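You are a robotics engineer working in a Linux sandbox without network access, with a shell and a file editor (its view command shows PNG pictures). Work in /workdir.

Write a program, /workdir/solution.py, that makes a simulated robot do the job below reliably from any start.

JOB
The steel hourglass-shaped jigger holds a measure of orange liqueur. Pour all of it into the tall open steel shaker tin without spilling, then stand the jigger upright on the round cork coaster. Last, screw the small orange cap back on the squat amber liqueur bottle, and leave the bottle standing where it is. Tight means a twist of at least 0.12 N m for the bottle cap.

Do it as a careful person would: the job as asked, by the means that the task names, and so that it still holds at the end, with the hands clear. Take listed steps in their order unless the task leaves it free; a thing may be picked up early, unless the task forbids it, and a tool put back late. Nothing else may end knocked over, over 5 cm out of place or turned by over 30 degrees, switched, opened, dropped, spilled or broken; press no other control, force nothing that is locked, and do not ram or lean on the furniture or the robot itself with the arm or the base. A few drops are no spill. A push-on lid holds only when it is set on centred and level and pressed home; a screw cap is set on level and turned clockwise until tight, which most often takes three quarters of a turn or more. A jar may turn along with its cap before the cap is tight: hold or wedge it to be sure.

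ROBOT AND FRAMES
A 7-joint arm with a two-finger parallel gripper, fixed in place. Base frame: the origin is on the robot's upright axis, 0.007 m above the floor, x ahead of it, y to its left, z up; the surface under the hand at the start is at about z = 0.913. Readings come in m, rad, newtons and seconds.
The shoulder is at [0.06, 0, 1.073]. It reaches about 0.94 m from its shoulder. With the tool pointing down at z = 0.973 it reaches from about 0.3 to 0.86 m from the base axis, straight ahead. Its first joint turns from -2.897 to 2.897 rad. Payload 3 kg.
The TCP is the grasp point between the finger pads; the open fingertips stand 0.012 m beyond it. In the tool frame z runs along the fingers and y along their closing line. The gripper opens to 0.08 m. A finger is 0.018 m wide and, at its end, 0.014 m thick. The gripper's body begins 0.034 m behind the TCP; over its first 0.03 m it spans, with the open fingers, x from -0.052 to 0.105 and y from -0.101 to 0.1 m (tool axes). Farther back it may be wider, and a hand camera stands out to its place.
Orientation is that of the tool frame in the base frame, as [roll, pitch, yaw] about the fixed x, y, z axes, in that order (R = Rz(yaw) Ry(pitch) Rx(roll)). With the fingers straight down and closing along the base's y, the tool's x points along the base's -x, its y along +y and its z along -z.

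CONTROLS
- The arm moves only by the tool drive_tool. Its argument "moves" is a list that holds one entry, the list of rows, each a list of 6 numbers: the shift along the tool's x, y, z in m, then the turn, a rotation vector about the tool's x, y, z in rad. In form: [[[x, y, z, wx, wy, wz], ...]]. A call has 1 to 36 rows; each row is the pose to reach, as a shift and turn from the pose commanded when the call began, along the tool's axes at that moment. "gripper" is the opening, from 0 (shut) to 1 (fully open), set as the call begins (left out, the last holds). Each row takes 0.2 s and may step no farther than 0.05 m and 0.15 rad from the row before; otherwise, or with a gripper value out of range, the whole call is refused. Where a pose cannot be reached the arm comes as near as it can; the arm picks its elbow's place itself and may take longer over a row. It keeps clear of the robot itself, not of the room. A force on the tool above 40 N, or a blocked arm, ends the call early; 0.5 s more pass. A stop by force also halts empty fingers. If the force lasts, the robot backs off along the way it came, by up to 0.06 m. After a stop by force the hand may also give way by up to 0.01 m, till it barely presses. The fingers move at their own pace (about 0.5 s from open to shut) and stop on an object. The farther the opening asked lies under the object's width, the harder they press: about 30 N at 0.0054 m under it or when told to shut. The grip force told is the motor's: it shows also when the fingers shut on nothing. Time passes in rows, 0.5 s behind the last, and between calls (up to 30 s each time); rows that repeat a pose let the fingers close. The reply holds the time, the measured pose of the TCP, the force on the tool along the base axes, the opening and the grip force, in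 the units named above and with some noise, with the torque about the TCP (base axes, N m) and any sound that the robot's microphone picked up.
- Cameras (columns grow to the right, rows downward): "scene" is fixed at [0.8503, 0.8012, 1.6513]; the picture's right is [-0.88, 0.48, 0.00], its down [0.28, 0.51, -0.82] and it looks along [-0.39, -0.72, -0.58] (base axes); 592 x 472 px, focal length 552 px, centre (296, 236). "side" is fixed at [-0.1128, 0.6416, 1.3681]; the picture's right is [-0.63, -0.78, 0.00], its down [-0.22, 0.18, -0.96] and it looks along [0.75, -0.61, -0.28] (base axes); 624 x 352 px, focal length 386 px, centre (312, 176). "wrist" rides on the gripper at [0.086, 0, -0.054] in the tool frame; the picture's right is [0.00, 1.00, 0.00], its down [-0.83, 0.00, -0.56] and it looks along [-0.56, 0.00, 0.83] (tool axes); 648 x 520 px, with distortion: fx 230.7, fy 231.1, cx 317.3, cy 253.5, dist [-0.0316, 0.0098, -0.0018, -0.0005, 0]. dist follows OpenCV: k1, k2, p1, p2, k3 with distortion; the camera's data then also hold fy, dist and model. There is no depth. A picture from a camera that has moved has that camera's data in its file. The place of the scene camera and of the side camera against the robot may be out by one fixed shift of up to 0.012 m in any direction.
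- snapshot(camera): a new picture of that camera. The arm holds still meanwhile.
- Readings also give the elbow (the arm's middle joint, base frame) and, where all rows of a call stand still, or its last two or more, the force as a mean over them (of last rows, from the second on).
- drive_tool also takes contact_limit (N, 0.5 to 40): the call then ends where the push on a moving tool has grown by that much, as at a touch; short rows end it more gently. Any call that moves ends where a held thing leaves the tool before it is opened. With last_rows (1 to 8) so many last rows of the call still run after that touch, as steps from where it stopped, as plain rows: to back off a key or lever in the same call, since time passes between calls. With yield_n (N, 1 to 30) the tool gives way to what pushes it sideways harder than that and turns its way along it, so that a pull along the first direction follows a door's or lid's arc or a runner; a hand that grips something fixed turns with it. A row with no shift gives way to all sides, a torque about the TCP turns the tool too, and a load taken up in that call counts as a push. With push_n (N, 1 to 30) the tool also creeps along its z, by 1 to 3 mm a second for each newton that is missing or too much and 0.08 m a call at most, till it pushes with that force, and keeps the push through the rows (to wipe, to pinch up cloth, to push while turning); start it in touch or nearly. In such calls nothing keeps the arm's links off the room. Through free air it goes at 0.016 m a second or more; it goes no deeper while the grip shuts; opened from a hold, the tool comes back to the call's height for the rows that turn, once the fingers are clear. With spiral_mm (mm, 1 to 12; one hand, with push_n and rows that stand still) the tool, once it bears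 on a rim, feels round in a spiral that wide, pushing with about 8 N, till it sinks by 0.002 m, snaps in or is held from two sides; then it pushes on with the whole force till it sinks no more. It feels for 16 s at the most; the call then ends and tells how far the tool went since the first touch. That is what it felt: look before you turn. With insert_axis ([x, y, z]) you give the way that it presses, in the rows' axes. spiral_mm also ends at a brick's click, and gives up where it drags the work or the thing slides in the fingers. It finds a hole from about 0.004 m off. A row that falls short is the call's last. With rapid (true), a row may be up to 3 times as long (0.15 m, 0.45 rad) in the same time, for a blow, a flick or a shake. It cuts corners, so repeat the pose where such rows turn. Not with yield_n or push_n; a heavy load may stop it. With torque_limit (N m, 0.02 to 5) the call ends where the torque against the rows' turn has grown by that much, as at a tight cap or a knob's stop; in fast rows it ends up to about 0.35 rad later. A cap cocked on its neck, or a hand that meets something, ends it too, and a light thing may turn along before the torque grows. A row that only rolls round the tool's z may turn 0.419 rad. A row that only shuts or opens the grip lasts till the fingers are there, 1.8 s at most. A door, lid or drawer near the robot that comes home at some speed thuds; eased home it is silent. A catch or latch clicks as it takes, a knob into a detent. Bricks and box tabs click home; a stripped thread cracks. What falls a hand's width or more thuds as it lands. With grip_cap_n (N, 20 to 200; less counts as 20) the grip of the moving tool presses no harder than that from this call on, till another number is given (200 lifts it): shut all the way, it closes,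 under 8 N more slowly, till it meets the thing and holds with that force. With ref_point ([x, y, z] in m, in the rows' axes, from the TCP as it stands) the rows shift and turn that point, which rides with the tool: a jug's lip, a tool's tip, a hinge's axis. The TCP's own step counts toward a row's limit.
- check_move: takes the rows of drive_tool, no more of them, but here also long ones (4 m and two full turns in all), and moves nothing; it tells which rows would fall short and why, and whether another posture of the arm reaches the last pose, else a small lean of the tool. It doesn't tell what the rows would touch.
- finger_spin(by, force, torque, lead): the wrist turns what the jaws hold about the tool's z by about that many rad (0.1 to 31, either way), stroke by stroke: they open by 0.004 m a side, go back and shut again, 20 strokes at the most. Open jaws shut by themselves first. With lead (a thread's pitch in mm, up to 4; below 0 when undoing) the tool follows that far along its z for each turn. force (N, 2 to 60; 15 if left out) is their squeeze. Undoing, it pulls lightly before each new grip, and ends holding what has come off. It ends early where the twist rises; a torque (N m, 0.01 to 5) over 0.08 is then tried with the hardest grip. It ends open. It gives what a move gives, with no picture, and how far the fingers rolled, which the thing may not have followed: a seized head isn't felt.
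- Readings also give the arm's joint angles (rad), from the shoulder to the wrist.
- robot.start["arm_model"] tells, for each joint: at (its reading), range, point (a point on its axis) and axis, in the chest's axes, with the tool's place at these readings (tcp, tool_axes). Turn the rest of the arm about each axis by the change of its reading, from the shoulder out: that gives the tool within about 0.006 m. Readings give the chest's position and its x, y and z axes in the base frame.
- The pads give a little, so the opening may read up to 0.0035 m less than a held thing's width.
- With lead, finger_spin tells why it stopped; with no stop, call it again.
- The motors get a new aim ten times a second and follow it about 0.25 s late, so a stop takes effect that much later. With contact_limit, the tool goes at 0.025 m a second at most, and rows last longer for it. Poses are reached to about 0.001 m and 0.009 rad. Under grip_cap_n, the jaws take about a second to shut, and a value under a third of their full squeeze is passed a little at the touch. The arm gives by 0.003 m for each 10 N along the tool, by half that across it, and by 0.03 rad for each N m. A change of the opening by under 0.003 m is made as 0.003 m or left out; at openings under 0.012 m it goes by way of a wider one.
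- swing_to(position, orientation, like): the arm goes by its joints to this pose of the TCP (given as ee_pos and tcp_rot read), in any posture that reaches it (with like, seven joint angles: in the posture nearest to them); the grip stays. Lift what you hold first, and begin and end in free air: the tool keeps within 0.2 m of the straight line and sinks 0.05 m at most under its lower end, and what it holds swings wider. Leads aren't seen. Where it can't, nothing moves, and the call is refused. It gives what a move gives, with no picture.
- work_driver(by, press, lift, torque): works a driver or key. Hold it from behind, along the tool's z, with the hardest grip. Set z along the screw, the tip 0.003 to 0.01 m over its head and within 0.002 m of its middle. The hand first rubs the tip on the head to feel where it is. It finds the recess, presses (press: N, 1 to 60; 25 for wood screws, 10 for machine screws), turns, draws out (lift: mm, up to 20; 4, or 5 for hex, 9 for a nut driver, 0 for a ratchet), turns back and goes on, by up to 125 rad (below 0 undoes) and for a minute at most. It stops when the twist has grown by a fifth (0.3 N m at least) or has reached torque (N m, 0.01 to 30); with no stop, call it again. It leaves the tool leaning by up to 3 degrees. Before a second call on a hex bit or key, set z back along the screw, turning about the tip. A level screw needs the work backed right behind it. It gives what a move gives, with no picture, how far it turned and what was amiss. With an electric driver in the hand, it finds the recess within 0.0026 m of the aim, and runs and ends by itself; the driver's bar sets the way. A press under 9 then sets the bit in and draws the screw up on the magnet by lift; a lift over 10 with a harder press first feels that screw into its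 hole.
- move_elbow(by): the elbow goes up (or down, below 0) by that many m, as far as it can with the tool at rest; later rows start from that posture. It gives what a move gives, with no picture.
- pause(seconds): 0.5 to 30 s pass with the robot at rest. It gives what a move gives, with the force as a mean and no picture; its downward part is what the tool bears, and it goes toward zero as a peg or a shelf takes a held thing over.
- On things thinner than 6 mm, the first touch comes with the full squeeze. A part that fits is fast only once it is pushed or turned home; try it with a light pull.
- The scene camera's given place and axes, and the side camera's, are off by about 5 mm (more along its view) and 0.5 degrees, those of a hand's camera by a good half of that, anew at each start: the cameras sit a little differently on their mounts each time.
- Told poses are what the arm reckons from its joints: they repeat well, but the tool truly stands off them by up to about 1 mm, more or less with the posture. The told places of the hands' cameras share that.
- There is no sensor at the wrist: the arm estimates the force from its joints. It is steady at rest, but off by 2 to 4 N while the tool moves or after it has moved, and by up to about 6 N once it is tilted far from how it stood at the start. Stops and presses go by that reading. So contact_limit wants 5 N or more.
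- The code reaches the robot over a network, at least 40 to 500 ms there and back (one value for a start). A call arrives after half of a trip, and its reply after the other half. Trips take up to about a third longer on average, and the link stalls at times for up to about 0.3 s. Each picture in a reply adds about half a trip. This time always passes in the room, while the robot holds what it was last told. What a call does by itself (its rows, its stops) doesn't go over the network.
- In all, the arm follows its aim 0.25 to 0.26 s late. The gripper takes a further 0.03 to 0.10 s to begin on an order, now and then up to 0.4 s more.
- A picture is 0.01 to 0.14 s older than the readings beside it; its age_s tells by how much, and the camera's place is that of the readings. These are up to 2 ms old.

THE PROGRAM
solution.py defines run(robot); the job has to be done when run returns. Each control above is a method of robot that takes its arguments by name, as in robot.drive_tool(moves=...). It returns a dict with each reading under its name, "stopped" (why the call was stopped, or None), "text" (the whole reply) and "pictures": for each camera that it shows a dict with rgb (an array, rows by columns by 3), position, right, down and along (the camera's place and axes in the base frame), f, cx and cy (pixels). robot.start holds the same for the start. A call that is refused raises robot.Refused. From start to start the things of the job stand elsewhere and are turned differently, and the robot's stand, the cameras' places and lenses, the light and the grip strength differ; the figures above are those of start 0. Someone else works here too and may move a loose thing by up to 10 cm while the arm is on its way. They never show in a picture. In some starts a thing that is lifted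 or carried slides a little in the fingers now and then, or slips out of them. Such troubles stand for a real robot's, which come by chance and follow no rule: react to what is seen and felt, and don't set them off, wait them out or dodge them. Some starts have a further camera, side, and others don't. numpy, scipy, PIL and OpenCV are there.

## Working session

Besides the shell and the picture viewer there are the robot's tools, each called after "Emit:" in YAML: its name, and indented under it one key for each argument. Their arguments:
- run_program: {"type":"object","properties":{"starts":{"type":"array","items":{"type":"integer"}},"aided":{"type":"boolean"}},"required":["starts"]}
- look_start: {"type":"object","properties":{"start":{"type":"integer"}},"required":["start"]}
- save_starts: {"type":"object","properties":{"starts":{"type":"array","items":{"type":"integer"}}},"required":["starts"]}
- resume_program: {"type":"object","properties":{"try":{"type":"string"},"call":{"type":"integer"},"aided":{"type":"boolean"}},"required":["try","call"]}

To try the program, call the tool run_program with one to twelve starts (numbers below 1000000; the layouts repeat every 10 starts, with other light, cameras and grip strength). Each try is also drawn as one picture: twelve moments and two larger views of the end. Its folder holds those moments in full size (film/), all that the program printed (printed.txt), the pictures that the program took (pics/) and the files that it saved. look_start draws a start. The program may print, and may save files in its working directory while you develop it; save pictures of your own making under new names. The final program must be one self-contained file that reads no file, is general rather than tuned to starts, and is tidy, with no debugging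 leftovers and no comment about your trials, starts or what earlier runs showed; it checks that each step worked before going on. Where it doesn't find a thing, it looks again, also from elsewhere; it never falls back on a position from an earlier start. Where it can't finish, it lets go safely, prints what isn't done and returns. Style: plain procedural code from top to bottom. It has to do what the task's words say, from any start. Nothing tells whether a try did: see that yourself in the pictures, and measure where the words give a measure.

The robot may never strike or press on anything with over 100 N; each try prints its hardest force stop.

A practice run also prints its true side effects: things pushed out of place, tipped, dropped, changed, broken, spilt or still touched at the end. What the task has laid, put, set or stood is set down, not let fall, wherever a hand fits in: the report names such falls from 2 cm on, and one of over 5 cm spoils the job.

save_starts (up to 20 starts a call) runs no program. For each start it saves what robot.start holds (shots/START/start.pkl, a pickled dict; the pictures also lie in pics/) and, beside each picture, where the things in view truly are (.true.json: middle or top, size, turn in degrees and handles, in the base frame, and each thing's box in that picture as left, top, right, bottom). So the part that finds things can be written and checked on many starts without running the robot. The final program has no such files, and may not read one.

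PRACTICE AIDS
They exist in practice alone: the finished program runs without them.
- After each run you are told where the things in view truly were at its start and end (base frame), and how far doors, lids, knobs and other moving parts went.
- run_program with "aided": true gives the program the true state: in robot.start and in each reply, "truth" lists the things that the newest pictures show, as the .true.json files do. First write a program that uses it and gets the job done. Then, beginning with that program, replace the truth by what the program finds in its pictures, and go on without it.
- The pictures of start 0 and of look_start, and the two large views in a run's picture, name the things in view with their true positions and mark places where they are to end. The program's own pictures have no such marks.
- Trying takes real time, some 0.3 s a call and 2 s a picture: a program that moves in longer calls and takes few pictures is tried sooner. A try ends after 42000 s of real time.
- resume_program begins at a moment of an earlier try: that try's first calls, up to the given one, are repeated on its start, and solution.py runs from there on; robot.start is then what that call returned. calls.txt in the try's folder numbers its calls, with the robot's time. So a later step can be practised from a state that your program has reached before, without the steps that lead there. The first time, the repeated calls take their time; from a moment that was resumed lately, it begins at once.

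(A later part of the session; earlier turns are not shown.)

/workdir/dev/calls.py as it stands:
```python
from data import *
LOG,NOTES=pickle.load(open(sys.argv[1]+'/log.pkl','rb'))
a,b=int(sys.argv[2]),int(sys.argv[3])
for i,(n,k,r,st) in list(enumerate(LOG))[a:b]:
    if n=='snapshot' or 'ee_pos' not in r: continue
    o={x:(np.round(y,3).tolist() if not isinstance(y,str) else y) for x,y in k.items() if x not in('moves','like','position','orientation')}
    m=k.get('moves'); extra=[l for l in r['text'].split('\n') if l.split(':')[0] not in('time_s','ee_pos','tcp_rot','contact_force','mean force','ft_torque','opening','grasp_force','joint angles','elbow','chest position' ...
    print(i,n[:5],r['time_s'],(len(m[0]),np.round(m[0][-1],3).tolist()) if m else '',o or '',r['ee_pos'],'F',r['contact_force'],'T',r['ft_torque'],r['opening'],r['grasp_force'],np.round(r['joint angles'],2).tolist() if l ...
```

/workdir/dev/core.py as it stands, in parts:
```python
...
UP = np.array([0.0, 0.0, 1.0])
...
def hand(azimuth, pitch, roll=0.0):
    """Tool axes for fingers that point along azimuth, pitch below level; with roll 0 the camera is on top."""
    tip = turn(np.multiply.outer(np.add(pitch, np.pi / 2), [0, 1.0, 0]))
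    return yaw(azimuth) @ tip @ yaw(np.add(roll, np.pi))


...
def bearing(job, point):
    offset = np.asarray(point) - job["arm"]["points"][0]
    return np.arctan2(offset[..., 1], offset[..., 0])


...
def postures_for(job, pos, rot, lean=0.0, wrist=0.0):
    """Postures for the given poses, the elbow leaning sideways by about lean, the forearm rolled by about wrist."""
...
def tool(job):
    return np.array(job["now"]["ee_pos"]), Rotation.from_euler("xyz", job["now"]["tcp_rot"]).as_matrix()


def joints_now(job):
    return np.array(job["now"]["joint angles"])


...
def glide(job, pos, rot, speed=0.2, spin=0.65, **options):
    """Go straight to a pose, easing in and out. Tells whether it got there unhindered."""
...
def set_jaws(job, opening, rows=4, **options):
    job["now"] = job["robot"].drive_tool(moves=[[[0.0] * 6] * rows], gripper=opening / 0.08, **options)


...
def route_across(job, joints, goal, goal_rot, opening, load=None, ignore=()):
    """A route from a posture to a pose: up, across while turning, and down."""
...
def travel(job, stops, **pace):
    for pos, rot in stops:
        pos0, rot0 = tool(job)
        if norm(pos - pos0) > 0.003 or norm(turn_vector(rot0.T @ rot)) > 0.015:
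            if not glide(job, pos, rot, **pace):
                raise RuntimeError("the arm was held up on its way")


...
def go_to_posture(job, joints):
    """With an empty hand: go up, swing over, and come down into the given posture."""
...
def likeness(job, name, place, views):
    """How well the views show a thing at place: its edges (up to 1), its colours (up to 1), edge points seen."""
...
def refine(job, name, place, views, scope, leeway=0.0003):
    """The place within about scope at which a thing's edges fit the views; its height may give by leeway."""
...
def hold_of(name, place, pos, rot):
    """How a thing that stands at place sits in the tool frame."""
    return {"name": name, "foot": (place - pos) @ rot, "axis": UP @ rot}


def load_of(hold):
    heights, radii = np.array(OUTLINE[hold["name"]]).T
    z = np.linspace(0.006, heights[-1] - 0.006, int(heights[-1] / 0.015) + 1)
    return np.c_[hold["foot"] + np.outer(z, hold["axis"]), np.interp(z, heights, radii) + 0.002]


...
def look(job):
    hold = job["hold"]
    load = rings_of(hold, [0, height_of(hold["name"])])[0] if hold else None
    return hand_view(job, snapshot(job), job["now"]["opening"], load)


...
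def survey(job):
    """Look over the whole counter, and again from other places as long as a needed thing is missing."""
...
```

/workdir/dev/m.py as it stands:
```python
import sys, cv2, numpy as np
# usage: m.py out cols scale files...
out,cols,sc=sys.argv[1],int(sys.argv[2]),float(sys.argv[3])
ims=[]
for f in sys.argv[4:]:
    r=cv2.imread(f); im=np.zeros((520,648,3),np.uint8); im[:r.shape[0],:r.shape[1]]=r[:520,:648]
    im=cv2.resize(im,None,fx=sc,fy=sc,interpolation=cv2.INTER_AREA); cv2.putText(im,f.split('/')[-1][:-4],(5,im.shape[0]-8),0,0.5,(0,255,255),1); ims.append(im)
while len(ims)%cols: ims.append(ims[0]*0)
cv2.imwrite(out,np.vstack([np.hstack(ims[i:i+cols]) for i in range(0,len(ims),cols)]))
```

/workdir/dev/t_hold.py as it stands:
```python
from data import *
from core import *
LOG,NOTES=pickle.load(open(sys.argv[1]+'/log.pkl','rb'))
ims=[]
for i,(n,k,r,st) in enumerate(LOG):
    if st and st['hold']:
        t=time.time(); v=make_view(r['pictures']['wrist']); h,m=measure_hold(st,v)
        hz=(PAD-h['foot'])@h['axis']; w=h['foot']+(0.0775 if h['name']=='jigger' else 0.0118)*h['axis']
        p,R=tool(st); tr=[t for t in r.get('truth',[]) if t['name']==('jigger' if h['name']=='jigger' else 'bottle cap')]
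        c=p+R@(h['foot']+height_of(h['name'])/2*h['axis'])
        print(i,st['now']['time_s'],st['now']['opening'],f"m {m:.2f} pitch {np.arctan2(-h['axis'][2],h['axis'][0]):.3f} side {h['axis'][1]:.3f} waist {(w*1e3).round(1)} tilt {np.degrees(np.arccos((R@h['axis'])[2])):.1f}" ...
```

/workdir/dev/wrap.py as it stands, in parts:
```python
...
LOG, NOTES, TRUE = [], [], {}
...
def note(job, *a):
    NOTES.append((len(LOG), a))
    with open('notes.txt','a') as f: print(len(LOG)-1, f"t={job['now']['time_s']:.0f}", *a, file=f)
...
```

```bash
cd /workdir && cat > dev/e5.py <<'E'

def tr(job,tag):
    v=look(job); note(job,tag,*[(n,TRUE[n].get('centre'),TRUE[n]['yaw'],TRUE[n]['tilt'],TRUE[n]['foot_top_z']) for n in('cap','bottle') if n in TRUE]); return v
def main(job):
    survey(job); T=job['things']; rb=job['robot']
    R=hand(bearing(job,T['cap']),np.pi/2,np.pi); g=T['cap']+0.017*UP
    go_to_posture(job,postures_for(job,g+0.06*UP,R)[0])
    v=tr(job,'over'); p=refine(job,'cap',T['cap'],[v],0.012); note(job,'cap',p,likeness(job,'cap',p,[v])); g=p+0.017*UP
    glide(job,g,R,speed=0.08)
    v=tr(job,'at'); p=refine(job,'cap',p,[v],0.004); note(job,'cap',p,likeness(job,'cap',p,[v])); g=p+0.017*UP
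    glide(job,g,R,speed=0.08,gripper=0.045/0.08); set_jaws(job,0,6,grip_cap_n=60)
    job['hold']=hold=hold_of('cap',p,*tool(job)); del T['cap']; tr(job,'shut')
    glide(job,g+0.04*UP,R,speed=0.05); tr(job,'lifted')
    R=hand(bearing(job,T['bottle']),np.pi/2,np.pi)
    top=lambda: T['bottle']+0.218*UP-R@hold['foot']
    c2,stops,_=route_across(job,joints_now(job),top()+0.04*UP,R,.03,load_of(hold)); travel(job,stops)
    for h in(0.04,0.015,0.006):
        glide(job,top()+h*UP,R,speed=0.05); v=tr(job,'hover'); b=refine(job,'bottle',T['bottle'],[v],0.006); note(job,'bottle',b,likeness(job,'bottle',b,[v])); T['bottle']=b
    glide(job,top()+h*UP,R,speed=0.05)
    glide(job,top()-0.025*UP,R,speed=0.01,contact_limit=6); note(job,'sunk',tool(job)[0]-top()); tr(job,'touch')
    for i in range(8):
        job['now']=rb.finger_spin(by=1.5,force=30,torque=0.2,lead=4); note(job,'sunk',tool(job)[0]-top()); tr(job,'spun')
E
cat dev/core.py dev/wrap.py dev/e5.py > solution.py
```

```text
(no output)
```

Emit:
run_program:
  starts: [38]
  aided: true

```text
start 38: the program ran to its end; ended at 211 s after 61 calls; force stops 0; side effects: none; picture: runs/009_start38/film.png
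truly, at the start (base frame, m): jigger middle [0.536, 0.398, 0.972], turned -47.0 degrees; shaker tin middle [0.785, 0.224, 0.994], turned 128.0 degrees; coaster top [0.427, 0.343, 0.917], turned -145.0 degrees; orange liqueur bottle middle [0.727, 0.048, 1.02], turned -41.0 degrees; bottle pourer middle [0.881, 0.133, 1.284], turned -129.0 degrees
truly, at the end (base frame, m): jigger middle [0.536, 0.398, 0.972], turned -47.0 degrees; shaker tin middle [0.785, 0.224, 0.994], turned 128.0 degrees; coaster top [0.427, 0.343, 0.917], turned -145.0 degrees; orange liqueur bottle middle [0.725, 0.043, 1.02], turned 76.0 degrees; bottle cap middle [0.725, 0.043, 1.121], turned 142.0 degrees; mezcal bottle middle [0.881, 0.133, 1.086], turned -129.0 degrees; bottle pourer middle [0.881, 0.133, 1.284], turned -129.0 degrees; lime juice glass middle [1.053, -0.08, 0.947], turned 141.0 degrees
```

```bash
cd /workdir && grep -v find runs/009_start38/notes.txt | sed 's/np.float64//g' | cut -c1-200; python dev/calls.py runs/009_start38 38 70;  python dev/m.py dev/z.png 4 0.6 $(ls runs/009_start38/pics/*wrist.png | tail -16 | head -12)
```

```text
25 t=53 over ('cap', [0.669, 0.389, 0.923], 141.0, 0, [0.911, 0.934]) ('bottle', [0.727, 0.048, 1.02], -41.0, 0, [0.911, 1.129])
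25 t=53 cap [0.6705 0.3895 0.911 ] ((0.7630916488149394), (0.6268667173385619), (112.0))
27 t=56 at ('cap', [0.669, 0.389, 0.923], 141.0, 0, [0.911, 0.934]) ('bottle', [0.727, 0.048, 1.02], -41.0, 0, [0.911, 1.129])
27 t=56 cap [0.6713 0.3899 0.9116] ((0.6461771599453636), (0.54), (112.0))
30 t=60 shut ('cap', [0.669, 0.389, 0.923], 141.0, 0, [0.911, 0.935]) ('bottle', [0.727, 0.048, 1.02], -41.0, 0, [0.911, 1.129])
32 t=63 lifted ('cap', [0.668, 0.389, 0.963], 141.0, 0, [0.951, 0.975]) ('bottle', [0.727, 0.048, 1.02], -41.0, 0, [0.911, 1.129])
38 t=77 hover ('cap', [0.724, 0.048, 1.18], 106.0, 0, [1.168, 1.192]) ('bottle', [0.727, 0.048, 1.02], -41.0, 0, [0.911, 1.129])
38 t=77 bottle [0.7269 0.0477 0.9119] ((0.6096665479727724), (0.7473462873575638), (131.0))
40 t=79 hover ('cap', [0.725, 0.048, 1.155], 107.0, 0, [1.143, 1.167]) ('bottle', [0.727, 0.048, 1.02], -41.0, 0, [0.911, 1.129])
40 t=79 bottle [0.7291 0.0471 0.912 ] ((0.6003584541266006), (0.8984421613265057), (98.31640625))
42 t=81 hover ('cap', [0.727, 0.048, 1.146], 107.0, 0, [1.134, 1.158]) ('bottle', [0.727, 0.048, 1.02], -41.0, 0, [0.911, 1.129])
42 t=81 bottle [0.7278 0.0466 0.9119] ((0.5149037188322623), (0.9285714285714286), (86.2890625))
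44 t=83 STOPPED stopped in row 20: the force on the tool changed by as much as was asked; the commanded pose now lies on the row's line, as far along as the tool got
44 t=88 sunk [ 0.0005 -0.0006 -0.0142]
45 t=88 touch ('cap', [0.726, 0.047, 1.126], 107.0, 0, [1.114, 1.137]) ('bottle', [0.726, 0.047, 1.02], -40.0, 0, [0.911, 1.129])
46 t=95 sunk [-0.002  -0.0024 -0.0152]
47 t=95 spun ('cap', [0.726, 0.047, 1.125], 21.0, 0, [1.113, 1.136]) ('bottle', [0.726, 0.047, 1.02], -40.0, 0, [0.911, 1.129])
48 t=115 sunk [-0.0009 -0.0017 -0.0166]
49 t=115 spun ('cap', [0.728, 0.046, 1.124], -65.0, 0, [1.112, 1.135]) ('bottle', [0.728, 0.046, 1.02], -43.0, 0, [0.911, 1.129])
50 t=129 sunk [-0.0009 -0.0017 -0.0173]
51 t=129 spun ('cap', [0.728, 0.046, 1.123], -151.0, 0, [1.111, 1.134]) ('bottle', [0.728, 0.046, 1.02], -43.0, 0, [0.911, 1.129])
52 t=149 sunk [-0.0004 -0.0011 -0.0181]
53 t=149 spun ('cap', [0.728, 0.046, 1.122], 123.0, 0, [1.11, 1.134]) ('bottle', [0.728, 0.046, 1.02], -43.0, 0, [0.911, 1.129])
54 t=163 sunk [-0.0004 -0.0016 -0.0189]
55 t=163 spun ('cap', [0.728, 0.046, 1.121], 37.0, 0, [1.109, 1.133]) ('bottle', [0.728, 0.046, 1.02], -43.0, 0, [0.911, 1.129])
56 t=177 sunk [-0.0009 -0.0021 -0.0189]
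57 t=177 spun ('cap', [0.727, 0.043, 1.121], -49.0, 0, [1.109, 1.132]) ('bottle', [0.727, 0.043, 1.02], -118.0, 0, [0.911, 1.129])
58 t=197 sunk [-0.0024 -0.0014 -0.0199]
59 t=197 spun ('cap', [0.727, 0.044, 1.121], -134.0, 0, [1.109, 1.132]) ('bottle', [0.727, 0.044, 1.02], 159.0, 0, [0.911, 1.129])
60 t=210 sunk [-0.0044 -0.0012 -0.0199]
61 t=210 spun ('cap', [0.725, 0.043, 1.121], 142.0, 0, [1.109, 1.132]) ('bottle', [0.725, 0.043, 1.02], 76.0, 0, [0.911, 1.129])
39 drive 79.2 (6, [-0.001, -0.0, 0.025, -0.002, -0.002, -0.005])  [0.7273, 0.0476, 1.1617] F [-2.3, 0.7, 1.6] T [-0.12, -0.18, -0.03] 0.0308 28.9  joints allow a turn about the tool's z of: [2.094, -3.665]
41 drive 81.3 (4, [-0.002, -0.001, 0.009, 0.006, 0.002, 0.002])  [0.7295, 0.0472, 1.1524] F [-4.0, 0.2, 3.0] T [0.29, -0.36, -0.04] 0.0308 29.0  joints allow a turn about the tool's z of: [2.094, -3.665]
43 drive 83.1 (3, [0.002, -0.0, -0.0, -0.002, -0.005, 0.002])  [0.7281, 0.0479, 1.1531] F [-1.7, -3.3, 1.3] T [0.34, -0.3, -0.07] 0.0308 28.9  joints allow a turn about the tool's z of: [2.094, -3.665]
44 drive 87.7 (27, [0.0, -0.001, 0.032, -0.002, -0.005, 0.004]) {'contact_limit': 6} [0.7285, 0.0462, 1.1323] F [-2.2, -2.7, 1.5] T [0.52, -0.21, -0.15] 0.0308 29.0  joints allow a turn about the tool's z of: [2.094, -3.665] | stopped in row 20: the force on the tool changed by as much as was asked; the commanded pose now lies on the row's line, as far along as the tool got
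46 finge 95.0  {'by': 1.5, 'force': 30, 'torque': 0.2, 'lead': 4} [0.726, 0.0444, 1.1313] F [-2.3, -2.1, 1.5] T [0.4, -0.21, -0.09] 0.048 0.0  fingers rolled: 1.501 | strokes: 2
48 finge 115.1  {'by': 1.5, 'force': 30, 'torque': 0.2, 'lead': 4} [0.7271, 0.0451, 1.1299] F [-3.0, -1.0, 2.7] T [0.17, -0.34, -0.13] 0.0484 0.0  fingers rolled: 1.501 | strokes: 2
50 finge 128.9  {'by': 1.5, 'force': 30, 'torque': 0.2, 'lead': 4} [0.7271, 0.0451, 1.1292] F [-2.4, -0.6, 1.6] T [0.26, -0.26, -0.28] 0.0491 0.0  fingers rolled: 1.501 | strokes: 2
52 finge 149.0  {'by': 1.5, 'force': 30, 'torque': 0.2, 'lead': 4} [0.7276, 0.0457, 1.1284] F [-2.4, -0.8, -0.6] T [0.34, -0.22, 0.01] 0.0476 0.0  fingers rolled: 1.501 | strokes: 2
54 finge 163.3  {'by': 1.5, 'force': 30, 'torque': 0.2, 'lead': 4} [0.7276, 0.0452, 1.1276] F [-2.1, -2.1, 1.9] T [0.43, -0.27, 0.01] 0.0491 0.1  fingers rolled: 1.501 | strokes: 2
56 finge 177.4  {'by': 1.5, 'force': 30, 'torque': 0.2, 'lead': 4} [0.7271, 0.0447, 1.1276] F [-1.6, -0.6, 2.9] T [0.21, -0.06, -0.17] 0.0484 0.0  fingers rolled: 1.501 | strokes: 2
58 finge 197.2  {'by': 1.5, 'force': 30, 'torque': 0.2, 'lead': 4} [0.7256, 0.0454, 1.1266] F [-3.6, -0.4, 1.7] T [0.24, -0.42, -0.15] 0.048 0.3  fingers rolled: 1.501 | strokes: 2
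60 finge 210.4  {'by': 1.5, 'force': 30, 'torque': 0.2, 'lead': 4} [0.7236, 0.0456, 1.1266] F [-3.4, -1.4, 0.1] T [0.33, -0.28, -0.13] 0.0484 0.0  fingers rolled: 1.501 | strokes: 2
```

View /workdir/dev/z.png

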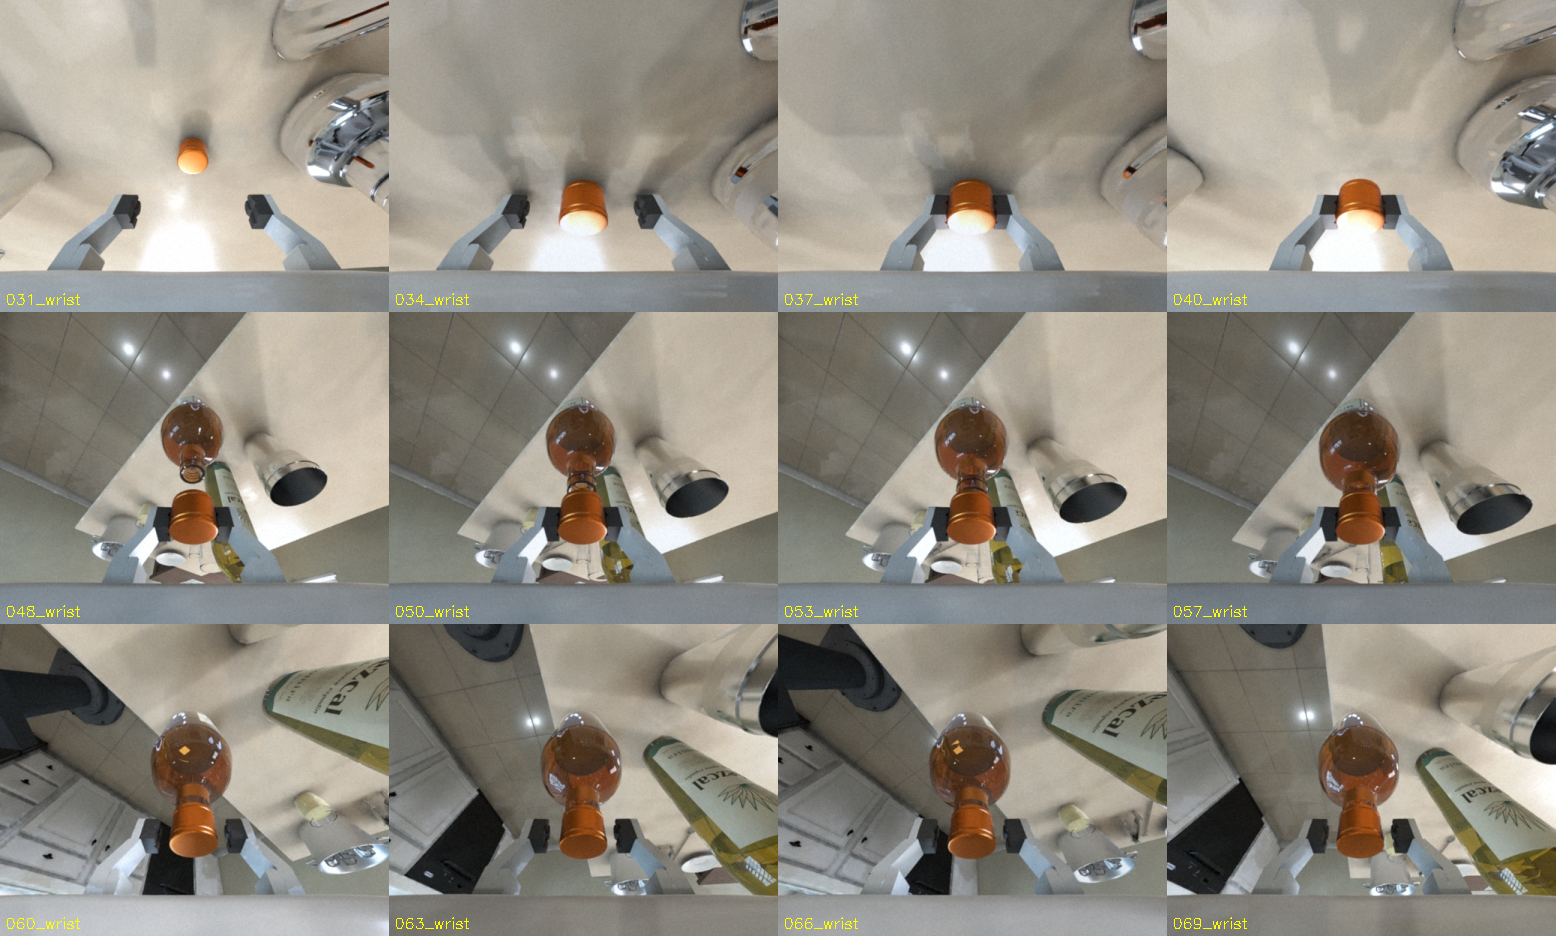

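```bash
cd /workdir && sed -n 40,50p runs/009_start38/calls.txt; python dev/t_hold.py runs/009_start38 | head -7; cat > dev/e6.py <<'E'

def tr(job,tag):
    v=look(job); note(job,tag,*[(n,TRUE[n].get('centre'),TRUE[n]['yaw'],TRUE[n]['tilt']) for n in('cap','bottle') if n in TRUE]); return v
def main(job):
    rb=job['robot']; job.update(pickle.load(open('/workdir/runs/009_start38/log.pkl','rb'))[0][45][3]); job['now']=rb.pause(seconds=0.5)
    def roll(a,step,**k):
        n=int(np.ceil(abs(a)/step)); job['now']=rb.drive_tool(moves=[[[0,0,0,0,0,a*(i+1)/n] for i in range(n)]],**k)
    for i in range(4):
        set_jaws(job,0.045); roll(-1.6,0.3); set_jaws(job,0,6); roll(1.6,0.1,push_n=8,torque_limit=0.15); tr(job,'stroke')
    set_jaws(job,0.045); roll(-1.8,0.3); set_jaws(job,0,6)
    job['now']=rb.drive_tool(moves=[[[0]*6]*10],push_n=20)
    for i in range(22):
        roll(0.1,0.03,push_n=20); tr(job,'step')
E
cat dev/core.py dev/wrap.py dev/e6.py > solution.py
```

```text
40 79.5 s snapshot
41 81.3 s drive_tool
42 81.5 s snapshot
43 83.1 s drive_tool
44 87.7 s drive_tool
45 88.0 s snapshot
46 95.0 s finger_spin
47 95.3 s snapshot
48 115.1 s finger_spin
49 115.4 s snapshot
50 128.9 s finger_spin
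30 60.1 0.0312 m 0.64 pitch 1.622 side -0.001 waist [-0.7 -0.1  6.4] tilt 2.9 (0, array([ 3. ,  1.4, -1.1])) 0.60s
32 63.2 0.0312 m 0.64 pitch 1.627 side -0.002 waist [-1.2 -0.1  6.9] tilt 3.2 (0, array([ 3.4,  1.8, -1.2])) 0.53s
38 76.8 0.0308 m 0.77 pitch 1.592 side 0.004 waist [0.1 0.1 7. ] tilt 1.4 (0, array([ 2.3,  0.2, -0.6])) 0.49s
40 79.2 0.0308 m 0.72 pitch 1.593 side 0.004 waist [0.3 0.2 6.9] tilt 1.2 (0, array([ 2. , -0.2, -0.2])) 0.51s
42 81.3 0.0308 m 0.73 pitch 1.553 side -0.003 waist [ 0.2 -0.1  7.3] tilt 0.7 (0, array([ 2.3, -0.9, -0.9])) 0.44s
45 87.7 0.0308 m 0.70 pitch 1.551 side -0.001 waist [-0.5 -0.2  7.6] tilt 1.1 (0, array([ 3. , -1. , -1.3])) 0.49s
47 95.0 0.048 m 0.78 pitch 1.578 side 0.005 waist [-0.3  0.   6.7] tilt 0.9 (0, array([ 0.1, -2.8, -0.4])) 0.46s
```

Emit:
resume_program:
  try: "009_start38"
  call: 44
  aided: true

```text
start 38: the program ran to its end; ended at 182 s after 69 calls; force stops 0; side effects: liqueur/cap is still touched; picture: runs/010_start38/film.png
truly, at the start (base frame, m): jigger middle [0.536, 0.398, 0.972], turned -47.0 degrees; shaker tin middle [0.785, 0.224, 0.994], turned 128.0 degrees; coaster top [0.427, 0.343, 0.917], turned -145.0 degrees; orange liqueur bottle middle [0.727, 0.048, 1.02], turned -41.0 degrees; bottle pourer middle [0.881, 0.133, 1.284], turned -129.0 degrees
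truly, at the end (base frame, m): jigger middle [0.536, 0.398, 0.972], turned -47.0 degrees; shaker tin middle [0.785, 0.224, 0.994], turned 128.0 degrees; coaster top [0.427, 0.343, 0.917], turned -145.0 degrees; orange liqueur bottle middle [0.728, 0.047, 1.02], turned -40.0 degrees; bottle cap middle [0.728, 0.047, 1.122], turned 134.0 degrees; mezcal bottle middle [0.881, 0.133, 1.086], turned -129.0 degrees; bottle pourer middle [0.881, 0.133, 1.284], turned -129.0 degrees; lime juice glass middle [1.053, -0.08, 0.947], turned 141.0 degrees
```

```bash
cd /workdir && sed -i "s/,'chest axes')\]/,'chest axes') and not l.startswith('joints allow')]/" dev/calls.py; grep -v find runs/010_start38/notes.txt | sed 's/np.float64//g' | cut -c1-200 | awk 'NR<10||NR%3==0'; python dev/calls.py runs/010_start38 1 70
```

```text
5 t=95 STOPPED stopped in row 6: the torque grew by the amount asked; the commanded pose is now the measured one
6 t=97 stroke ('cap', [0.728, 0.047, 1.125], 83.0, 0) ('bottle', [0.727, 0.047, 1.02], -40.0, 0)
11 t=107 stroke ('cap', [0.727, 0.047, 1.124], -7.0, 0) ('bottle', [0.727, 0.047, 1.02], -40.0, 0)
15 t=114 STOPPED stopped in row 16: the torque grew by the amount asked; the commanded pose is now the measured one
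16 t=120 stroke ('cap', [0.727, 0.047, 1.123], -95.0, 0) ('bottle', [0.727, 0.047, 1.02], -40.0, 0)
20 t=126 STOPPED stopped in row 3: the torque grew by the amount asked; the commanded pose is now the measured one
21 t=127 stroke ('cap', [0.727, 0.047, 1.123], -102.0, 0) ('bottle', [0.727, 0.047, 1.02], -40.0, 0)
27 t=139 step ('cap', [0.728, 0.047, 1.123], -107.0, 0) ('bottle', [0.728, 0.047, 1.02], -40.0, 0)
29 t=141 step ('cap', [0.728, 0.047, 1.123], -113.0, 0) ('bottle', [0.728, 0.047, 1.02], -40.0, 0)
35 t=147 step ('cap', [0.728, 0.047, 1.123], -129.0, 0) ('bottle', [0.728, 0.047, 1.02], -40.0, 0)
41 t=153 step ('cap', [0.728, 0.047, 1.123], -146.0, 0) ('bottle', [0.728, 0.047, 1.02], -40.0, 0)
47 t=159 step ('cap', [0.728, 0.047, 1.123], -163.0, 0) ('bottle', [0.728, 0.047, 1.02], -40.0, 0)
53 t=165 step ('cap', [0.728, 0.047, 1.122], 180.0, 0) ('bottle', [0.728, 0.047, 1.02], -40.0, 0)
59 t=171 step ('cap', [0.728, 0.047, 1.122], 162.0, 0) ('bottle', [0.728, 0.047, 1.02], -40.0, 0)
65 t=177 step ('cap', [0.728, 0.047, 1.122], 145.0, 0) ('bottle', [0.728, 0.047, 1.02], -40.0, 0)
1 pause 89.1  {'seconds': 0.5} [0.7284, 0.0463, 1.1319] F [-3.3, -1.9, 2.5] T [0.41, -0.36, -0.26] 0.0308 28.6  
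2 drive 90.9 (4, [0.0, 0.0, 0.0, 0.0, 0.0, 0.0]) {'gripper': 0.562} [0.7284, 0.0464, 1.132] F [-1.7, -2.1, 2.4] T [0.4, -0.29, -0.11] 0.0449 0.0  
3 drive 92.8 (6, [0.0, 0.0, 0.0, 0.0, 0.0, -1.6])  [0.7282, 0.046, 1.1317] F [-1.6, 0.5, 0.3] T [0.17, -0.12, -0.12] 0.0449 0.0  
4 drive 94.9 (6, [0.0, 0.0, 0.0, 0.0, 0.0, 0.0]) {'gripper': 0.0} [0.7277, 0.046, 1.1318] F [-4.3, 0.8, 0.6] T [-0.04, -0.17, -0.15] 0.0316 29.0  
5 drive 96.8 (16, [0.0, 0.0, 0.0, 0.0, 0.0, 1.6]) {'push_n': 8, 'torque_limit': 0.15} [0.727, 0.0459, 1.1314] F [-2.6, -2.9, -0.6] T [0.47, -0.2, 0.06] 0.0316 29.1  stopped in row 6: the torque grew by the amount asked; the commanded pose is now the measured one
7 drive 99.0 (4, [0.0, 0.0, 0.0, 0.0, 0.0, 0.0]) {'gripper': 0.562} [0.7273, 0.0462, 1.1314] F [-0.5, -1.4, -0.4] T [0.47, -0.13, 0.05] 0.0445 0.1  
8 drive 101.0 (6, [0.0, 0.0, 0.0, 0.0, 0.0, -1.6])  [0.7278, 0.0463, 1.1308] F [-0.2, -0.6, 1.2] T [0.26, -0.09, 0.08] 0.0445 0.0  
9 drive 103.1 (6, [0.0, 0.0, 0.0, 0.0, 0.0, 0.0]) {'gripper': 0.0} [0.7278, 0.0461, 1.131] F [-0.9, 0.3, 0.8] T [0.03, -0.01, 0.03] 0.0308 28.9  
10 drive 107.0 (16, [0.0, 0.0, 0.0, 0.0, 0.0, 1.6]) {'push_n': 8, 'torque_limit': 0.15} [0.7266, 0.0454, 1.13] F [-3.4, -2.6, 4.6] T [0.27, 0.08, -0.07] 0.0308 29.1  
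12 drive 109.7 (4, [0.0, 0.0, 0.0, 0.0, 0.0, 0.0]) {'gripper': 0.562} [0.7265, 0.0455, 1.13] F [-2.9, -0.5, 1.6] T [0.23, -0.32, 0.06] 0.0449 0.1  
13 drive 111.6 (6, [0.0, 0.0, 0.0, 0.0, 0.0, -1.6])  [0.7279, 0.0456, 1.1266] F [-1.3, -1.5, 0.8] T [0.28, -0.1, -0.16] 0.0449 0.1  
14 drive 113.8 (6, [0.0, 0.0, 0.0, 0.0, 0.0, 0.0]) {'gripper': 0.0} [0.7268, 0.0461, 1.1265] F [-4.0, -0.7, 0.0] T [0.26, -0.42, -0.09] 0.032 28.6  
15 drive 119.5 (16, [0.0, 0.0, 0.0, 0.0, 0.0, 1.6]) {'push_n': 8, 'torque_limit': 0.15} [0.7269, 0.0463, 1.1255] F [-1.5, 0.1, -0.1] T [0.19, -0.31, 0.02] 0.032 28.8  stopped in row 16: the torque grew by the amount asked; the commanded pose is now the measured one
17 drive 121.8 (4, [0.0, 0.0, 0.0, 0.0, 0.0, 0.0]) {'gripper': 0.562} [0.7269, 0.0463, 1.1256] F [-2.0, 0.0, -0.1] T [0.21, -0.38, 0.02] 0.0452 0.1  
18 drive 123.7 (6, [0.0, 0.0, 0.0, 0.0, 0.0, -1.6])  [0.7273, 0.0464, 1.1256] F [-1.5, -2.7, 0.0] T [0.51, 0.02, -0.13] 0.0452 0.1  
19 drive 125.8 (6, [0.0, 0.0, 0.0, 0.0, 0.0, 0.0]) {'gripper': 0.0} [0.7272, 0.0463, 1.1257] F [-1.8, -3.4, 0.5] T [0.58, 0.02, -0.21] 0.032 29.1  
20 drive 127.1 (16, [0.0, 0.0, 0.0, 0.0, 0.0, 1.6]) {'push_n': 8, 'torque_limit': 0.15} [0.7272, 0.0463, 1.1256] F [-1.9, -2.0, 0.4] T [0.42, -0.08, -0.22] 0.032 28.5  stopped in row 3: the torque grew by the amount asked; the commanded pose is now the measured one
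22 drive 129.3 (4, [0.0, 0.0, 0.0, 0.0, 0.0, 0.0]) {'gripper': 0.562} [0.7272, 0.0462, 1.1256] F [-2.3, -2.3, 0.3] T [0.43, -0.09, -0.22] 0.0449 0.0  
23 drive 132.6 (6, [0.0, 0.0, 0.0, 0.0, 0.0, -1.8])  [0.7275, 0.0455, 1.1254] F [-3.2, 0.6, 1.7] T [-0.05, -0.32, -0.15] 0.0449 0.0  out of reach, approached as far as the arm can: row 6 (row 6: joint 7 at its end (1 is at the shoulder); short by 0.0 m and 0.279 rad)
24 drive 134.7 (6, [0.0, 0.0, 0.0, 0.0, 0.0, 0.0]) {'gripper': 0.0} [0.7273, 0.0459, 1.1252] F [-2.8, 0.1, 1.2] T [0.06, -0.26, -0.11] 0.032 29.3  
25 drive 137.5 (10, [0, 0, 0, 0, 0, 0]) {'push_n': 20} [0.7273, 0.0459, 1.1251] F [-0.2, -1.5, 20.1] T [0.02, -0.19, -0.16] 0.032 29.1  
26 drive 139.1 (4, [0.0, 0.0, 0.0, 0.0, 0.0, 0.1]) {'push_n': 20} [0.7274, 0.046, 1.125] F [-1.1, -3.7, 22.1] T [0.27, -0.03, -0.31] 0.032 29.0  
28 drive 141.0 (4, [0.0, 0.0, 0.0, 0.0, 0.0, 0.1]) {'push_n': 20} [0.7274, 0.0459, 1.1249] F [0.2, -2.8, 19.3] T [0.2, -0.1, -0.02] 0.032 28.9  
30 drive 143.0 (4, [0.0, 0.0, 0.0, 0.0, 0.0, 0.1]) {'push_n': 20} [0.7276, 0.0462, 1.125] F [0.2, -0.9, 18.5] T [0.14, -0.2, -0.12] 0.032 29.8  
32 drive 145.0 (4, [0.0, 0.0, 0.0, 0.0, 0.0, 0.1]) {'push_n': 20} [0.7276, 0.0462, 1.125] F [1.2, -4.2, 20.3] T [0.27, 0.01, -0.16] 0.032 29.1  
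34 drive 147.0 (4, [0.0, 0.0, 0.0, 0.0, 0.0, 0.1]) {'push_n': 20} [0.7276, 0.0462, 1.1249] F [-0.8, -2.9, 20.1] T [0.31, -0.47, 0.01] 0.032 29.1  
36 drive 149.0 (4, [0.0, 0.0, 0.0, 0.0, 0.0, 0.1]) {'push_n': 20} [0.7276, 0.0462, 1.1248] F [-0.2, -1.8, 18.7] T [0.0, -0.29, -0.05] 0.032 29.1  
38 drive 150.9 (4, [0.0, 0.0, 0.0, 0.0, 0.0, 0.1]) {'push_n': 20} [0.7276, 0.0462, 1.1247] F [0.7, -3.3, 22.5] T [0.2, -0.23, -0.2] 0.032 29.3  
40 drive 153.1 (4, [0.0, 0.0, 0.0, 0.0, 0.0, 0.1]) {'push_n': 20} [0.7276, 0.0462, 1.1246] F [0.0, -1.8, 19.5] T [0.02, -0.24, -0.11] 0.032 29.0  
42 drive 155.2 (4, [0.0, 0.0, 0.0, 0.0, 0.0, 0.1]) {'push_n': 20} [0.7276, 0.0462, 1.1245] F [-0.4, -2.3, 19.2] T [-0.01, -0.31, -0.22] 0.032 29.0  
44 drive 157.1 (4, [0.0, 0.0, 0.0, 0.0, 0.0, 0.1]) {'push_n': 20} [0.7276, 0.046, 1.1244] F [0.4, -3.2, 21.8] T [0.1, -0.11, -0.03] 0.032 29.0  
46 drive 159.1 (4, [0.0, 0.0, 0.0, 0.0, 0.0, 0.1]) {'push_n': 20} [0.7276, 0.046, 1.1244] F [0.5, -4.1, 19.2] T [0.22, -0.21, 0.03] 0.032 29.3  
48 drive 161.2 (4, [0.0, 0.0, 0.0, 0.0, 0.0, 0.1]) {'push_n': 20} [0.7276, 0.046, 1.1243] F [-2.0, -2.9, 17.6] T [0.08, -0.38, 0.12] 0.032 28.8  
50 drive 163.1 (4, [0.0, 0.0, 0.0, 0.0, 0.0, 0.1]) {'push_n': 20} [0.7276, 0.046, 1.1242] F [-1.4, -2.5, 20.3] T [0.0, -0.41, 0.09] 0.032 29.4  
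52 drive 165.1 (4, [0.0, 0.0, 0.0, 0.0, 0.0, 0.1]) {'push_n': 20} [0.7276, 0.046, 1.1241] F [-0.3, -1.4, 20.3] T [-0.05, -0.13, -0.11] 0.032 29.0  
54 drive 167.2 (4, [0.0, 0.0, 0.0, 0.0, 0.0, 0.1]) {'push_n': 20} [0.7276, 0.046, 1.124] F [0.3, -2.1, 17.0] T [0.24, -0.28, -0.15] 0.032 29.7  
56 drive 169.2 (4, [0.0, 0.0, 0.0, 0.0, 0.0, 0.1]) {'push_n': 20} [0.7275, 0.046, 1.1239] F [-0.3, -1.7, 20.7] T [0.12, -0.02, -0.06] 0.032 29.7  
58 drive 171.2 (4, [0.0, 0.0, 0.0, 0.0, 0.0, 0.1]) {'push_n': 20} [0.7274, 0.046, 1.1236] F [-0.6, -1.7, 21.0] T [0.02, -0.1, -0.2] 0.032 29.1  
60 drive 173.2 (4, [0.0, 0.0, 0.0, 0.0, 0.0, 0.1]) {'push_n': 20} [0.7274, 0.046, 1.1235] F [0.0, -3.5, 21.6] T [0.31, -0.18, -0.1] 0.032 28.5  
62 drive 175.2 (4, [0.0, 0.0, 0.0, 0.0, 0.0, 0.1]) {'push_n': 20} [0.7274, 0.0461, 1.1233] F [0.6, -2.2, 20.2] T [0.26, 0.01, 0.04] 0.032 28.5  
64 drive 177.1 (4, [0.0, 0.0, 0.0, 0.0, 0.0, 0.1]) {'push_n': 20} [0.7274, 0.0461, 1.1232] F [0.5, -2.3, 17.4] T [0.18, -0.09, -0.08] 0.032 28.6  
66 drive 179.1 (4, [0.0, 0.0, 0.0, 0.0, 0.0, 0.1]) {'push_n': 20} [0.7274, 0.0461, 1.1231] F [0.7, -5.2, 21.2] T [0.31, 0.05, 0.08] 0.032 28.8  
68 drive 181.0 (4, [0.0, 0.0, 0.0, 0.0, 0.0, 0.1]) {'push_n': 20} [0.7273, 0.0462, 1.123] F [-0.7, -1.6, 18.7] T [-0.05, -0.13, -0.04] 0.032 28.9  
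```

```bash
cd /workdir && cat > dev/e6.py <<'E'

def tr(job,*tag):
    v=look(job); note(job,*tag,*[(n,TRUE[n].get('centre'),TRUE[n]['yaw'],TRUE[n]['tilt']) for n in('cap','bottle') if n in TRUE]); return v
def main(job):
    rb=job['robot']; job.update(pickle.load(open('/workdir/runs/009_start38/log.pkl','rb'))[0][45][3]); job['now']=rb.pause(seconds=0.5)
    def roll(a,step,**k):
        n=int(np.ceil(abs(a)/step)); job['now']=rb.drive_tool(moves=[[[0,0,0,0,0,a*(i+1)/n] for i in range(n)]],**k)
    def mean(n=16,s=0.5):
        r=[rb.pause(seconds=s) for i in range(n)]; t=np.array([x['ft_torque']+x['contact_force'] for x in r]); return t
    note(job,rb.pause(seconds=3)['text'])
    note(job,'short',mean(30)[:,2]); note(job,'long',mean(10,8)[:,2])
    set_jaws(job,0.045); roll(-0.6,0.3); set_jaws(job,0,6,grip_cap_n=200)
    job['now']=rb.drive_tool(moves=[[[0]*6]*10],push_n=20); note(job,job['now']['text'])
    roll(1.1,0.1,push_n=20)
    for i in range(14):
        roll(0.1,0.03,push_n=20); t=mean(); tr(job,t[:,2].mean().round(3),t[:,2].std().round(3),t[:,5].mean().round(1))
E
cat dev/core.py dev/wrap.py dev/e6.py > solution.py
```

```text
(no output)
```

Emit:
resume_program:
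  try: "009_start38"
  call: 52
  aided: true

```text
start 38: the program ran to its end; ended at 601 s after 299 calls; force stops 0; side effects: liqueur/cap is still touched; picture: runs/011_start38/film.png
truly, at the start (base frame, m): jigger middle [0.536, 0.398, 0.972], turned -47.0 degrees; shaker tin middle [0.785, 0.224, 0.994], turned 128.0 degrees; coaster top [0.427, 0.343, 0.917], turned -145.0 degrees; orange liqueur bottle middle [0.727, 0.048, 1.02], turned -41.0 degrees; bottle pourer middle [0.881, 0.133, 1.284], turned -129.0 degrees
truly, at the end (base frame, m): jigger middle [0.536, 0.398, 0.972], turned -47.0 degrees; shaker tin middle [0.785, 0.224, 0.994], turned 128.0 degrees; coaster top [0.427, 0.343, 0.917], turned -145.0 degrees; orange liqueur bottle middle [0.727, 0.045, 1.02], turned -76.0 degrees; bottle cap middle [0.727, 0.045, 1.121], turned -19.0 degrees; mezcal bottle middle [0.881, 0.133, 1.086], turned -129.0 degrees; bottle pourer middle [0.881, 0.133, 1.284], turned -129.0 degrees; lime juice glass middle [1.053, -0.08, 0.947], turned 141.0 degrees
```

```bash
cd /workdir && sed 's/np.float64//g' runs/011_start38/notes.txt | cut -c1-260
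```

```text
2 t=150 time_s: 154.1
ee_pos: [0.7276, 0.0457, 1.1282]
tcp_rot: [3.134, -0.002, 2.437]
contact_force: [-2.5, -0.8, -0.7]
mean force: [-2.48, -0.71, -0.66]
ft_torque: [0.34, -0.24, -0.01]
opening: 0.0476
grasp_force: 0.0
joint angles: [0.119, 0.358, -0.065, 1.438, 0.028, 1.342, 0.757]
elbow: [0.2471, 0.0172, 1.3399]
chest position: [-0.0001, -0.0001, 1.0728]
chest axes: [[1.0, 0.0, 0.0], [0.0, 1.0, 0.0], [0.0, 0.0, 1.0]]
32 t=150 short [0.03 0.01 0.02 0.   0.02 0.   0.01 0.02 0.01 0.02 0.   0.01 0.   0.01 0.01 0.01 0.01 0.01 0.01 0.   0.01 0.01 0.02 0.01 0.01 0.01 0.03 0.01 0.01 0.02]
42 t=150 long [0.03 0.   0.01 0.01 0.   0.01 0.01 0.03 0.01 0.02]
46 t=287 time_s: 286.9
ee_pos: [0.7277, 0.0456, 1.1281]
tcp_rot: [3.137, 0.009, 3.035]
contact_force: [-4.1, -1.6, 20.0]
mean force: [-3.96, -1.52, 17.92]
ft_torque: [0.3, -0.18, -0.17]
opening: 0.0308
grasp_force: 29.7
joint angles: [0.065, 0.356, 0.003, 1.443, 0.002, 1.335, 0.175]
elbow: [0.2469, 0.0119, 1.341]
joints allow a turn about the tool's z of: [1.92, -4.014]
chest position: [-0.0006, -0.0001, 1.0728]
chest axes: [[1.0, 0.0, 0.0005], [0.0, 1.0, 0.0], [-0.0005, 0.0, 1.0]]
65 t=291 -0.038 0.011 19.2 ('cap', [0.728, 0.046, 1.121], 54.0, 0) ('bottle', [0.728, 0.046, 1.02], -43.0, 0)
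83 t=314 -0.141 0.011 19.7 ('cap', [0.728, 0.046, 1.121], 48.0, 0) ('bottle', [0.728, 0.046, 1.02], -43.0, 0)
101 t=336 -0.132 0.014 20.0 ('cap', [0.728, 0.046, 1.121], 42.0, 0) ('bottle', [0.728, 0.046, 1.02], -43.0, 0)
119 t=358 -0.086 0.029 19.2 ('cap', [0.728, 0.046, 1.121], 37.0, 0) ('bottle', [0.728, 0.046, 1.02], -43.0, 0)
137 t=380 -0.029 0.025 19.6 ('cap', [0.728, 0.046, 1.121], 32.0, 0) ('bottle', [0.728, 0.046, 1.02], -43.0, 0)
155 t=402 -0.002 0.015 19.6 ('cap', [0.728, 0.046, 1.121], 26.0, 0) ('bottle', [0.728, 0.046, 1.02], -43.0, 0)
173 t=424 0.114 0.016 18.9 ('cap', [0.728, 0.046, 1.121], 21.0, 0) ('bottle', [0.728, 0.046, 1.02], -43.0, 0)
191 t=446 0.066 0.013 20.1 ('cap', [0.728, 0.046, 1.121], 15.0, 0) ('bottle', [0.728, 0.046, 1.02], -44.0, 0)
209 t=469 0.086 0.013 22.1 ('cap', [0.728, 0.046, 1.121], 9.0, 0) ('bottle', [0.728, 0.046, 1.02], -48.0, 0)
227 t=491 0.264 0.019 21.0 ('cap', [0.728, 0.046, 1.121], 4.0, 0) ('bottle', [0.728, 0.046, 1.02], -53.0, 0)
245 t=513 0.066 0.01 20.2 ('cap', [0.728, 0.046, 1.121], -2.0, 0) ('bottle', [0.728, 0.046, 1.02], -59.0, 0)
263 t=536 0.213 0.017 19.5 ('cap', [0.728, 0.045, 1.121], -8.0, 0) ('bottle', [0.728, 0.045, 1.02], -64.0, 0)
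281 t=558 0.018 0.013 18.8 ('cap', [0.728, 0.046, 1.121], -13.0, 0) ('bottle', [0.728, 0.046, 1.02], -70.0, 0)
299 t=580 0.085 0.026 19.8 ('cap', [0.727, 0.045, 1.121], -19.0, 0) ('bottle', [0.727, 0.045, 1.02], -76.0, 0)
```

```bash
cd /workdir && cat > dev/e6.py <<'E'

def tr(job,*tag):
    v=look(job); note(job,*tag,*[(n,TRUE[n].get('centre'),TRUE[n]['yaw'],TRUE[n]['tilt']) for n in('cap','bottle') if n in TRUE],(TRUE['cap']['yaw']-TRUE['bottle']['yaw'])%360); return v
def main(job):
    rb=job['robot']; job.update(pickle.load(open('/workdir/runs/009_start38/log.pkl','rb'))[0][45][3]); job['now']=rb.pause(seconds=0.5)
    def roll(a,step,still=0,**k):
        n=int(np.ceil(abs(a)/step)); job['now']=rb.drive_tool(moves=[[[0,0,0,0,0,a*min(i+1,n)/n] for i in range(n+still)]],**k)
    def tz(n=3,s=0.5): return np.array([job['now']['ft_torque'][2]]+[rb.pause(seconds=s)['ft_torque'][2] for i in range(n)])
    set_jaws(job,0.045); p0,R0=tool(job)
    for N in [20]*3+[10]*5+[20]*4+[28]*4:
        glide(job,p0,R0); set_jaws(job,0,6,grip_cap_n=200)
        job['now']=rb.drive_tool(moves=[[[0]*6]*8],push_n=N)
        roll(0.42,0.07,2,push_n=N); a=tz(); f=job['now']['contact_force'][2]; z=tool(job)[0][2]
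        set_jaws(job,0.045); b=tz(); tr(job,N,a,b,round(a[-1]-b[0],2),round(f-job['now']['contact_force'][2],1),round(z-p0[2],4),round(tool(job)[0][2]-z,4))
E
cat dev/core.py dev/wrap.py dev/e6.py > solution.py
```

```text
(no output)
```

Emit:
resume_program:
  try: "009_start38"
  call: 52
  aided: true

```text
start 38: the program ran to its end; ended at 464 s after 194 calls; force stops 0; side effects: none; picture: runs/012_start38/film.png
truly, at the start (base frame, m): jigger middle [0.536, 0.398, 0.972], turned -47.0 degrees; shaker tin middle [0.785, 0.224, 0.994], turned 128.0 degrees; coaster top [0.427, 0.343, 0.917], turned -145.0 degrees; orange liqueur bottle middle [0.727, 0.048, 1.02], turned -41.0 degrees; bottle pourer middle [0.881, 0.133, 1.284], turned -129.0 degrees
truly, at the end (base frame, m): jigger middle [0.536, 0.398, 0.972], turned -47.0 degrees; shaker tin middle [0.785, 0.224, 0.994], turned 128.0 degrees; coaster top [0.427, 0.343, 0.917], turned -145.0 degrees; orange liqueur bottle middle [0.73, 0.042, 1.02], turned 92.0 degrees; bottle cap middle [0.73, 0.042, 1.121], turned 149.0 degrees; mezcal bottle middle [0.881, 0.133, 1.086], turned -129.0 degrees; bottle pourer middle [0.881, 0.133, 1.284], turned -129.0 degrees; lime juice glass middle [1.053, -0.08, 0.947], turned 141.0 degrees
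```

```bash
cd /workdir && sed 's/np.float64//g' runs/012_start38/notes.txt | cut -c1-260
```

```text
14 t=166 20 [ 0.03  0.   -0.01  0.08] [-0.05 -0.05 -0.08 -0.07] 0.13 16.8 -0.0003 0.0 ('cap', [0.728, 0.046, 1.121], 99.0, 0) ('bottle', [0.728, 0.046, 1.02], -43.0, 0) 142.0
26 t=186 20 [-0.1  -0.1  -0.1  -0.11] [-0.12 -0.09 -0.08 -0.08] 0.01 17.1 -0.0122 0.0 ('cap', [0.728, 0.046, 1.121], 75.0, 0) ('bottle', [0.728, 0.046, 1.02], -43.0, 0) 118.0
38 t=205 20 [-0.21 -0.22 -0.2  -0.2 ] [-0.25 -0.25 -0.25 -0.25] 0.05 18.4 -0.0113 0.0 ('cap', [0.728, 0.047, 1.121], 51.0, 0) ('bottle', [0.728, 0.047, 1.02], -43.0, 0) 94.0
50 t=224 10 [0.14 0.1  0.07 0.04] [-0.05 -0.04 -0.05 -0.03] 0.09 9.4 -0.0124 0.0 ('cap', [0.728, 0.046, 1.121], 27.0, 0) ('bottle', [0.728, 0.046, 1.02], -44.0, 0) 71.0
62 t=244 10 [-0.05 -0.09 -0.13 -0.13] [-0.11 -0.11 -0.11 -0.1 ] -0.02 9.5 -0.0057 0.0 ('cap', [0.728, 0.046, 1.121], 4.0, 0) ('bottle', [0.728, 0.046, 1.02], -53.0, 0) 57.0
74 t=263 10 [-0.07 -0.08 -0.12 -0.18] [-0.14 -0.15 -0.15 -0.13] -0.04 9.8 -0.0057 0.0 ('cap', [0.728, 0.046, 1.121], -20.0, 0) ('bottle', [0.728, 0.046, 1.02], -77.0, 0) 57.0
86 t=283 10 [ 0.   -0.02 -0.04 -0.05] [-0.03 -0.05 -0.04 -0.04] -0.02 7.5 -0.0059 0.0 ('cap', [0.728, 0.046, 1.121], -43.0, 0) ('bottle', [0.728, 0.046, 1.02], -100.0, 0) 57.0
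98 t=304 10 [0.   0.   0.   0.01] [-0.02 -0.01 -0.02 -0.02] 0.03 8.1 -0.0059 -0.0009 ('cap', [0.728, 0.045, 1.121], -67.0, 0) ('bottle', [0.728, 0.045, 1.02], -124.0, 0) 57.0
110 t=323 20 [0.13 0.19 0.21 0.2 ] [0.04 0.03 0.04 0.03] 0.16 17.5 -0.0063 0.0 ('cap', [0.729, 0.045, 1.121], -89.0, 0) ('bottle', [0.729, 0.045, 1.02], -146.0, 0) 57.0
122 t=342 20 [ 0.05  0.05  0.   -0.02] [-0.28 -0.28 -0.29 -0.27] 0.26 18.1 -0.013 0.0 ('cap', [0.729, 0.045, 1.121], -113.0, 0) ('bottle', [0.729, 0.045, 1.02], -170.0, 0) 57.0
134 t=361 20 [0.08 0.09 0.09 0.09] [-0.12 -0.13 -0.11 -0.13] 0.21 17.9 -0.013 0.0 ('cap', [0.728, 0.044, 1.121], -136.0, 0) ('bottle', [0.728, 0.044, 1.02], 167.0, 0) 57.0
146 t=381 20 [0.23 0.18 0.17 0.16] [0.08 0.07 0.07 0.08] 0.08 20.4 -0.012 0.0 ('cap', [0.73, 0.045, 1.121], -160.0, 0) ('bottle', [0.73, 0.045, 1.02], 144.0, 0) 56.0
158 t=400 28 [0.21 0.18 0.18 0.18] [-0.08 -0.06 -0.08 -0.08] 0.26 23.9 -0.0186 0.0 ('cap', [0.729, 0.043, 1.121], -166.0, 0) ('bottle', [0.729, 0.043, 1.02], 138.0, 0) 56.0
170 t=420 28 [0.12 0.1  0.08 0.06] [-0.09 -0.09 -0.09 -0.08] 0.15 25.3 -0.0195 -0.0001 ('cap', [0.73, 0.042, 1.121], 176.0, 0) ('bottle', [0.73, 0.042, 1.02], 119.0, 0) 57.0
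182 t=440 28 [0.22 0.21 0.21 0.21] [-0.1  -0.1  -0.09 -0.09] 0.31 22.5 -0.022 -0.0001 ('cap', [0.73, 0.042, 1.121], 169.0, 0) ('bottle', [0.73, 0.042, 1.02], 112.0, 0) 57.0
194 t=460 28 [0.08 0.06 0.04 0.03] [-0.02  0.   -0.01 -0.01] 0.05 25.8 -0.0196 -0.0001 ('cap', [0.73, 0.042, 1.121], 149.0, 0) ('bottle', [0.73, 0.042, 1.02], 92.0, 0) 57.0
```

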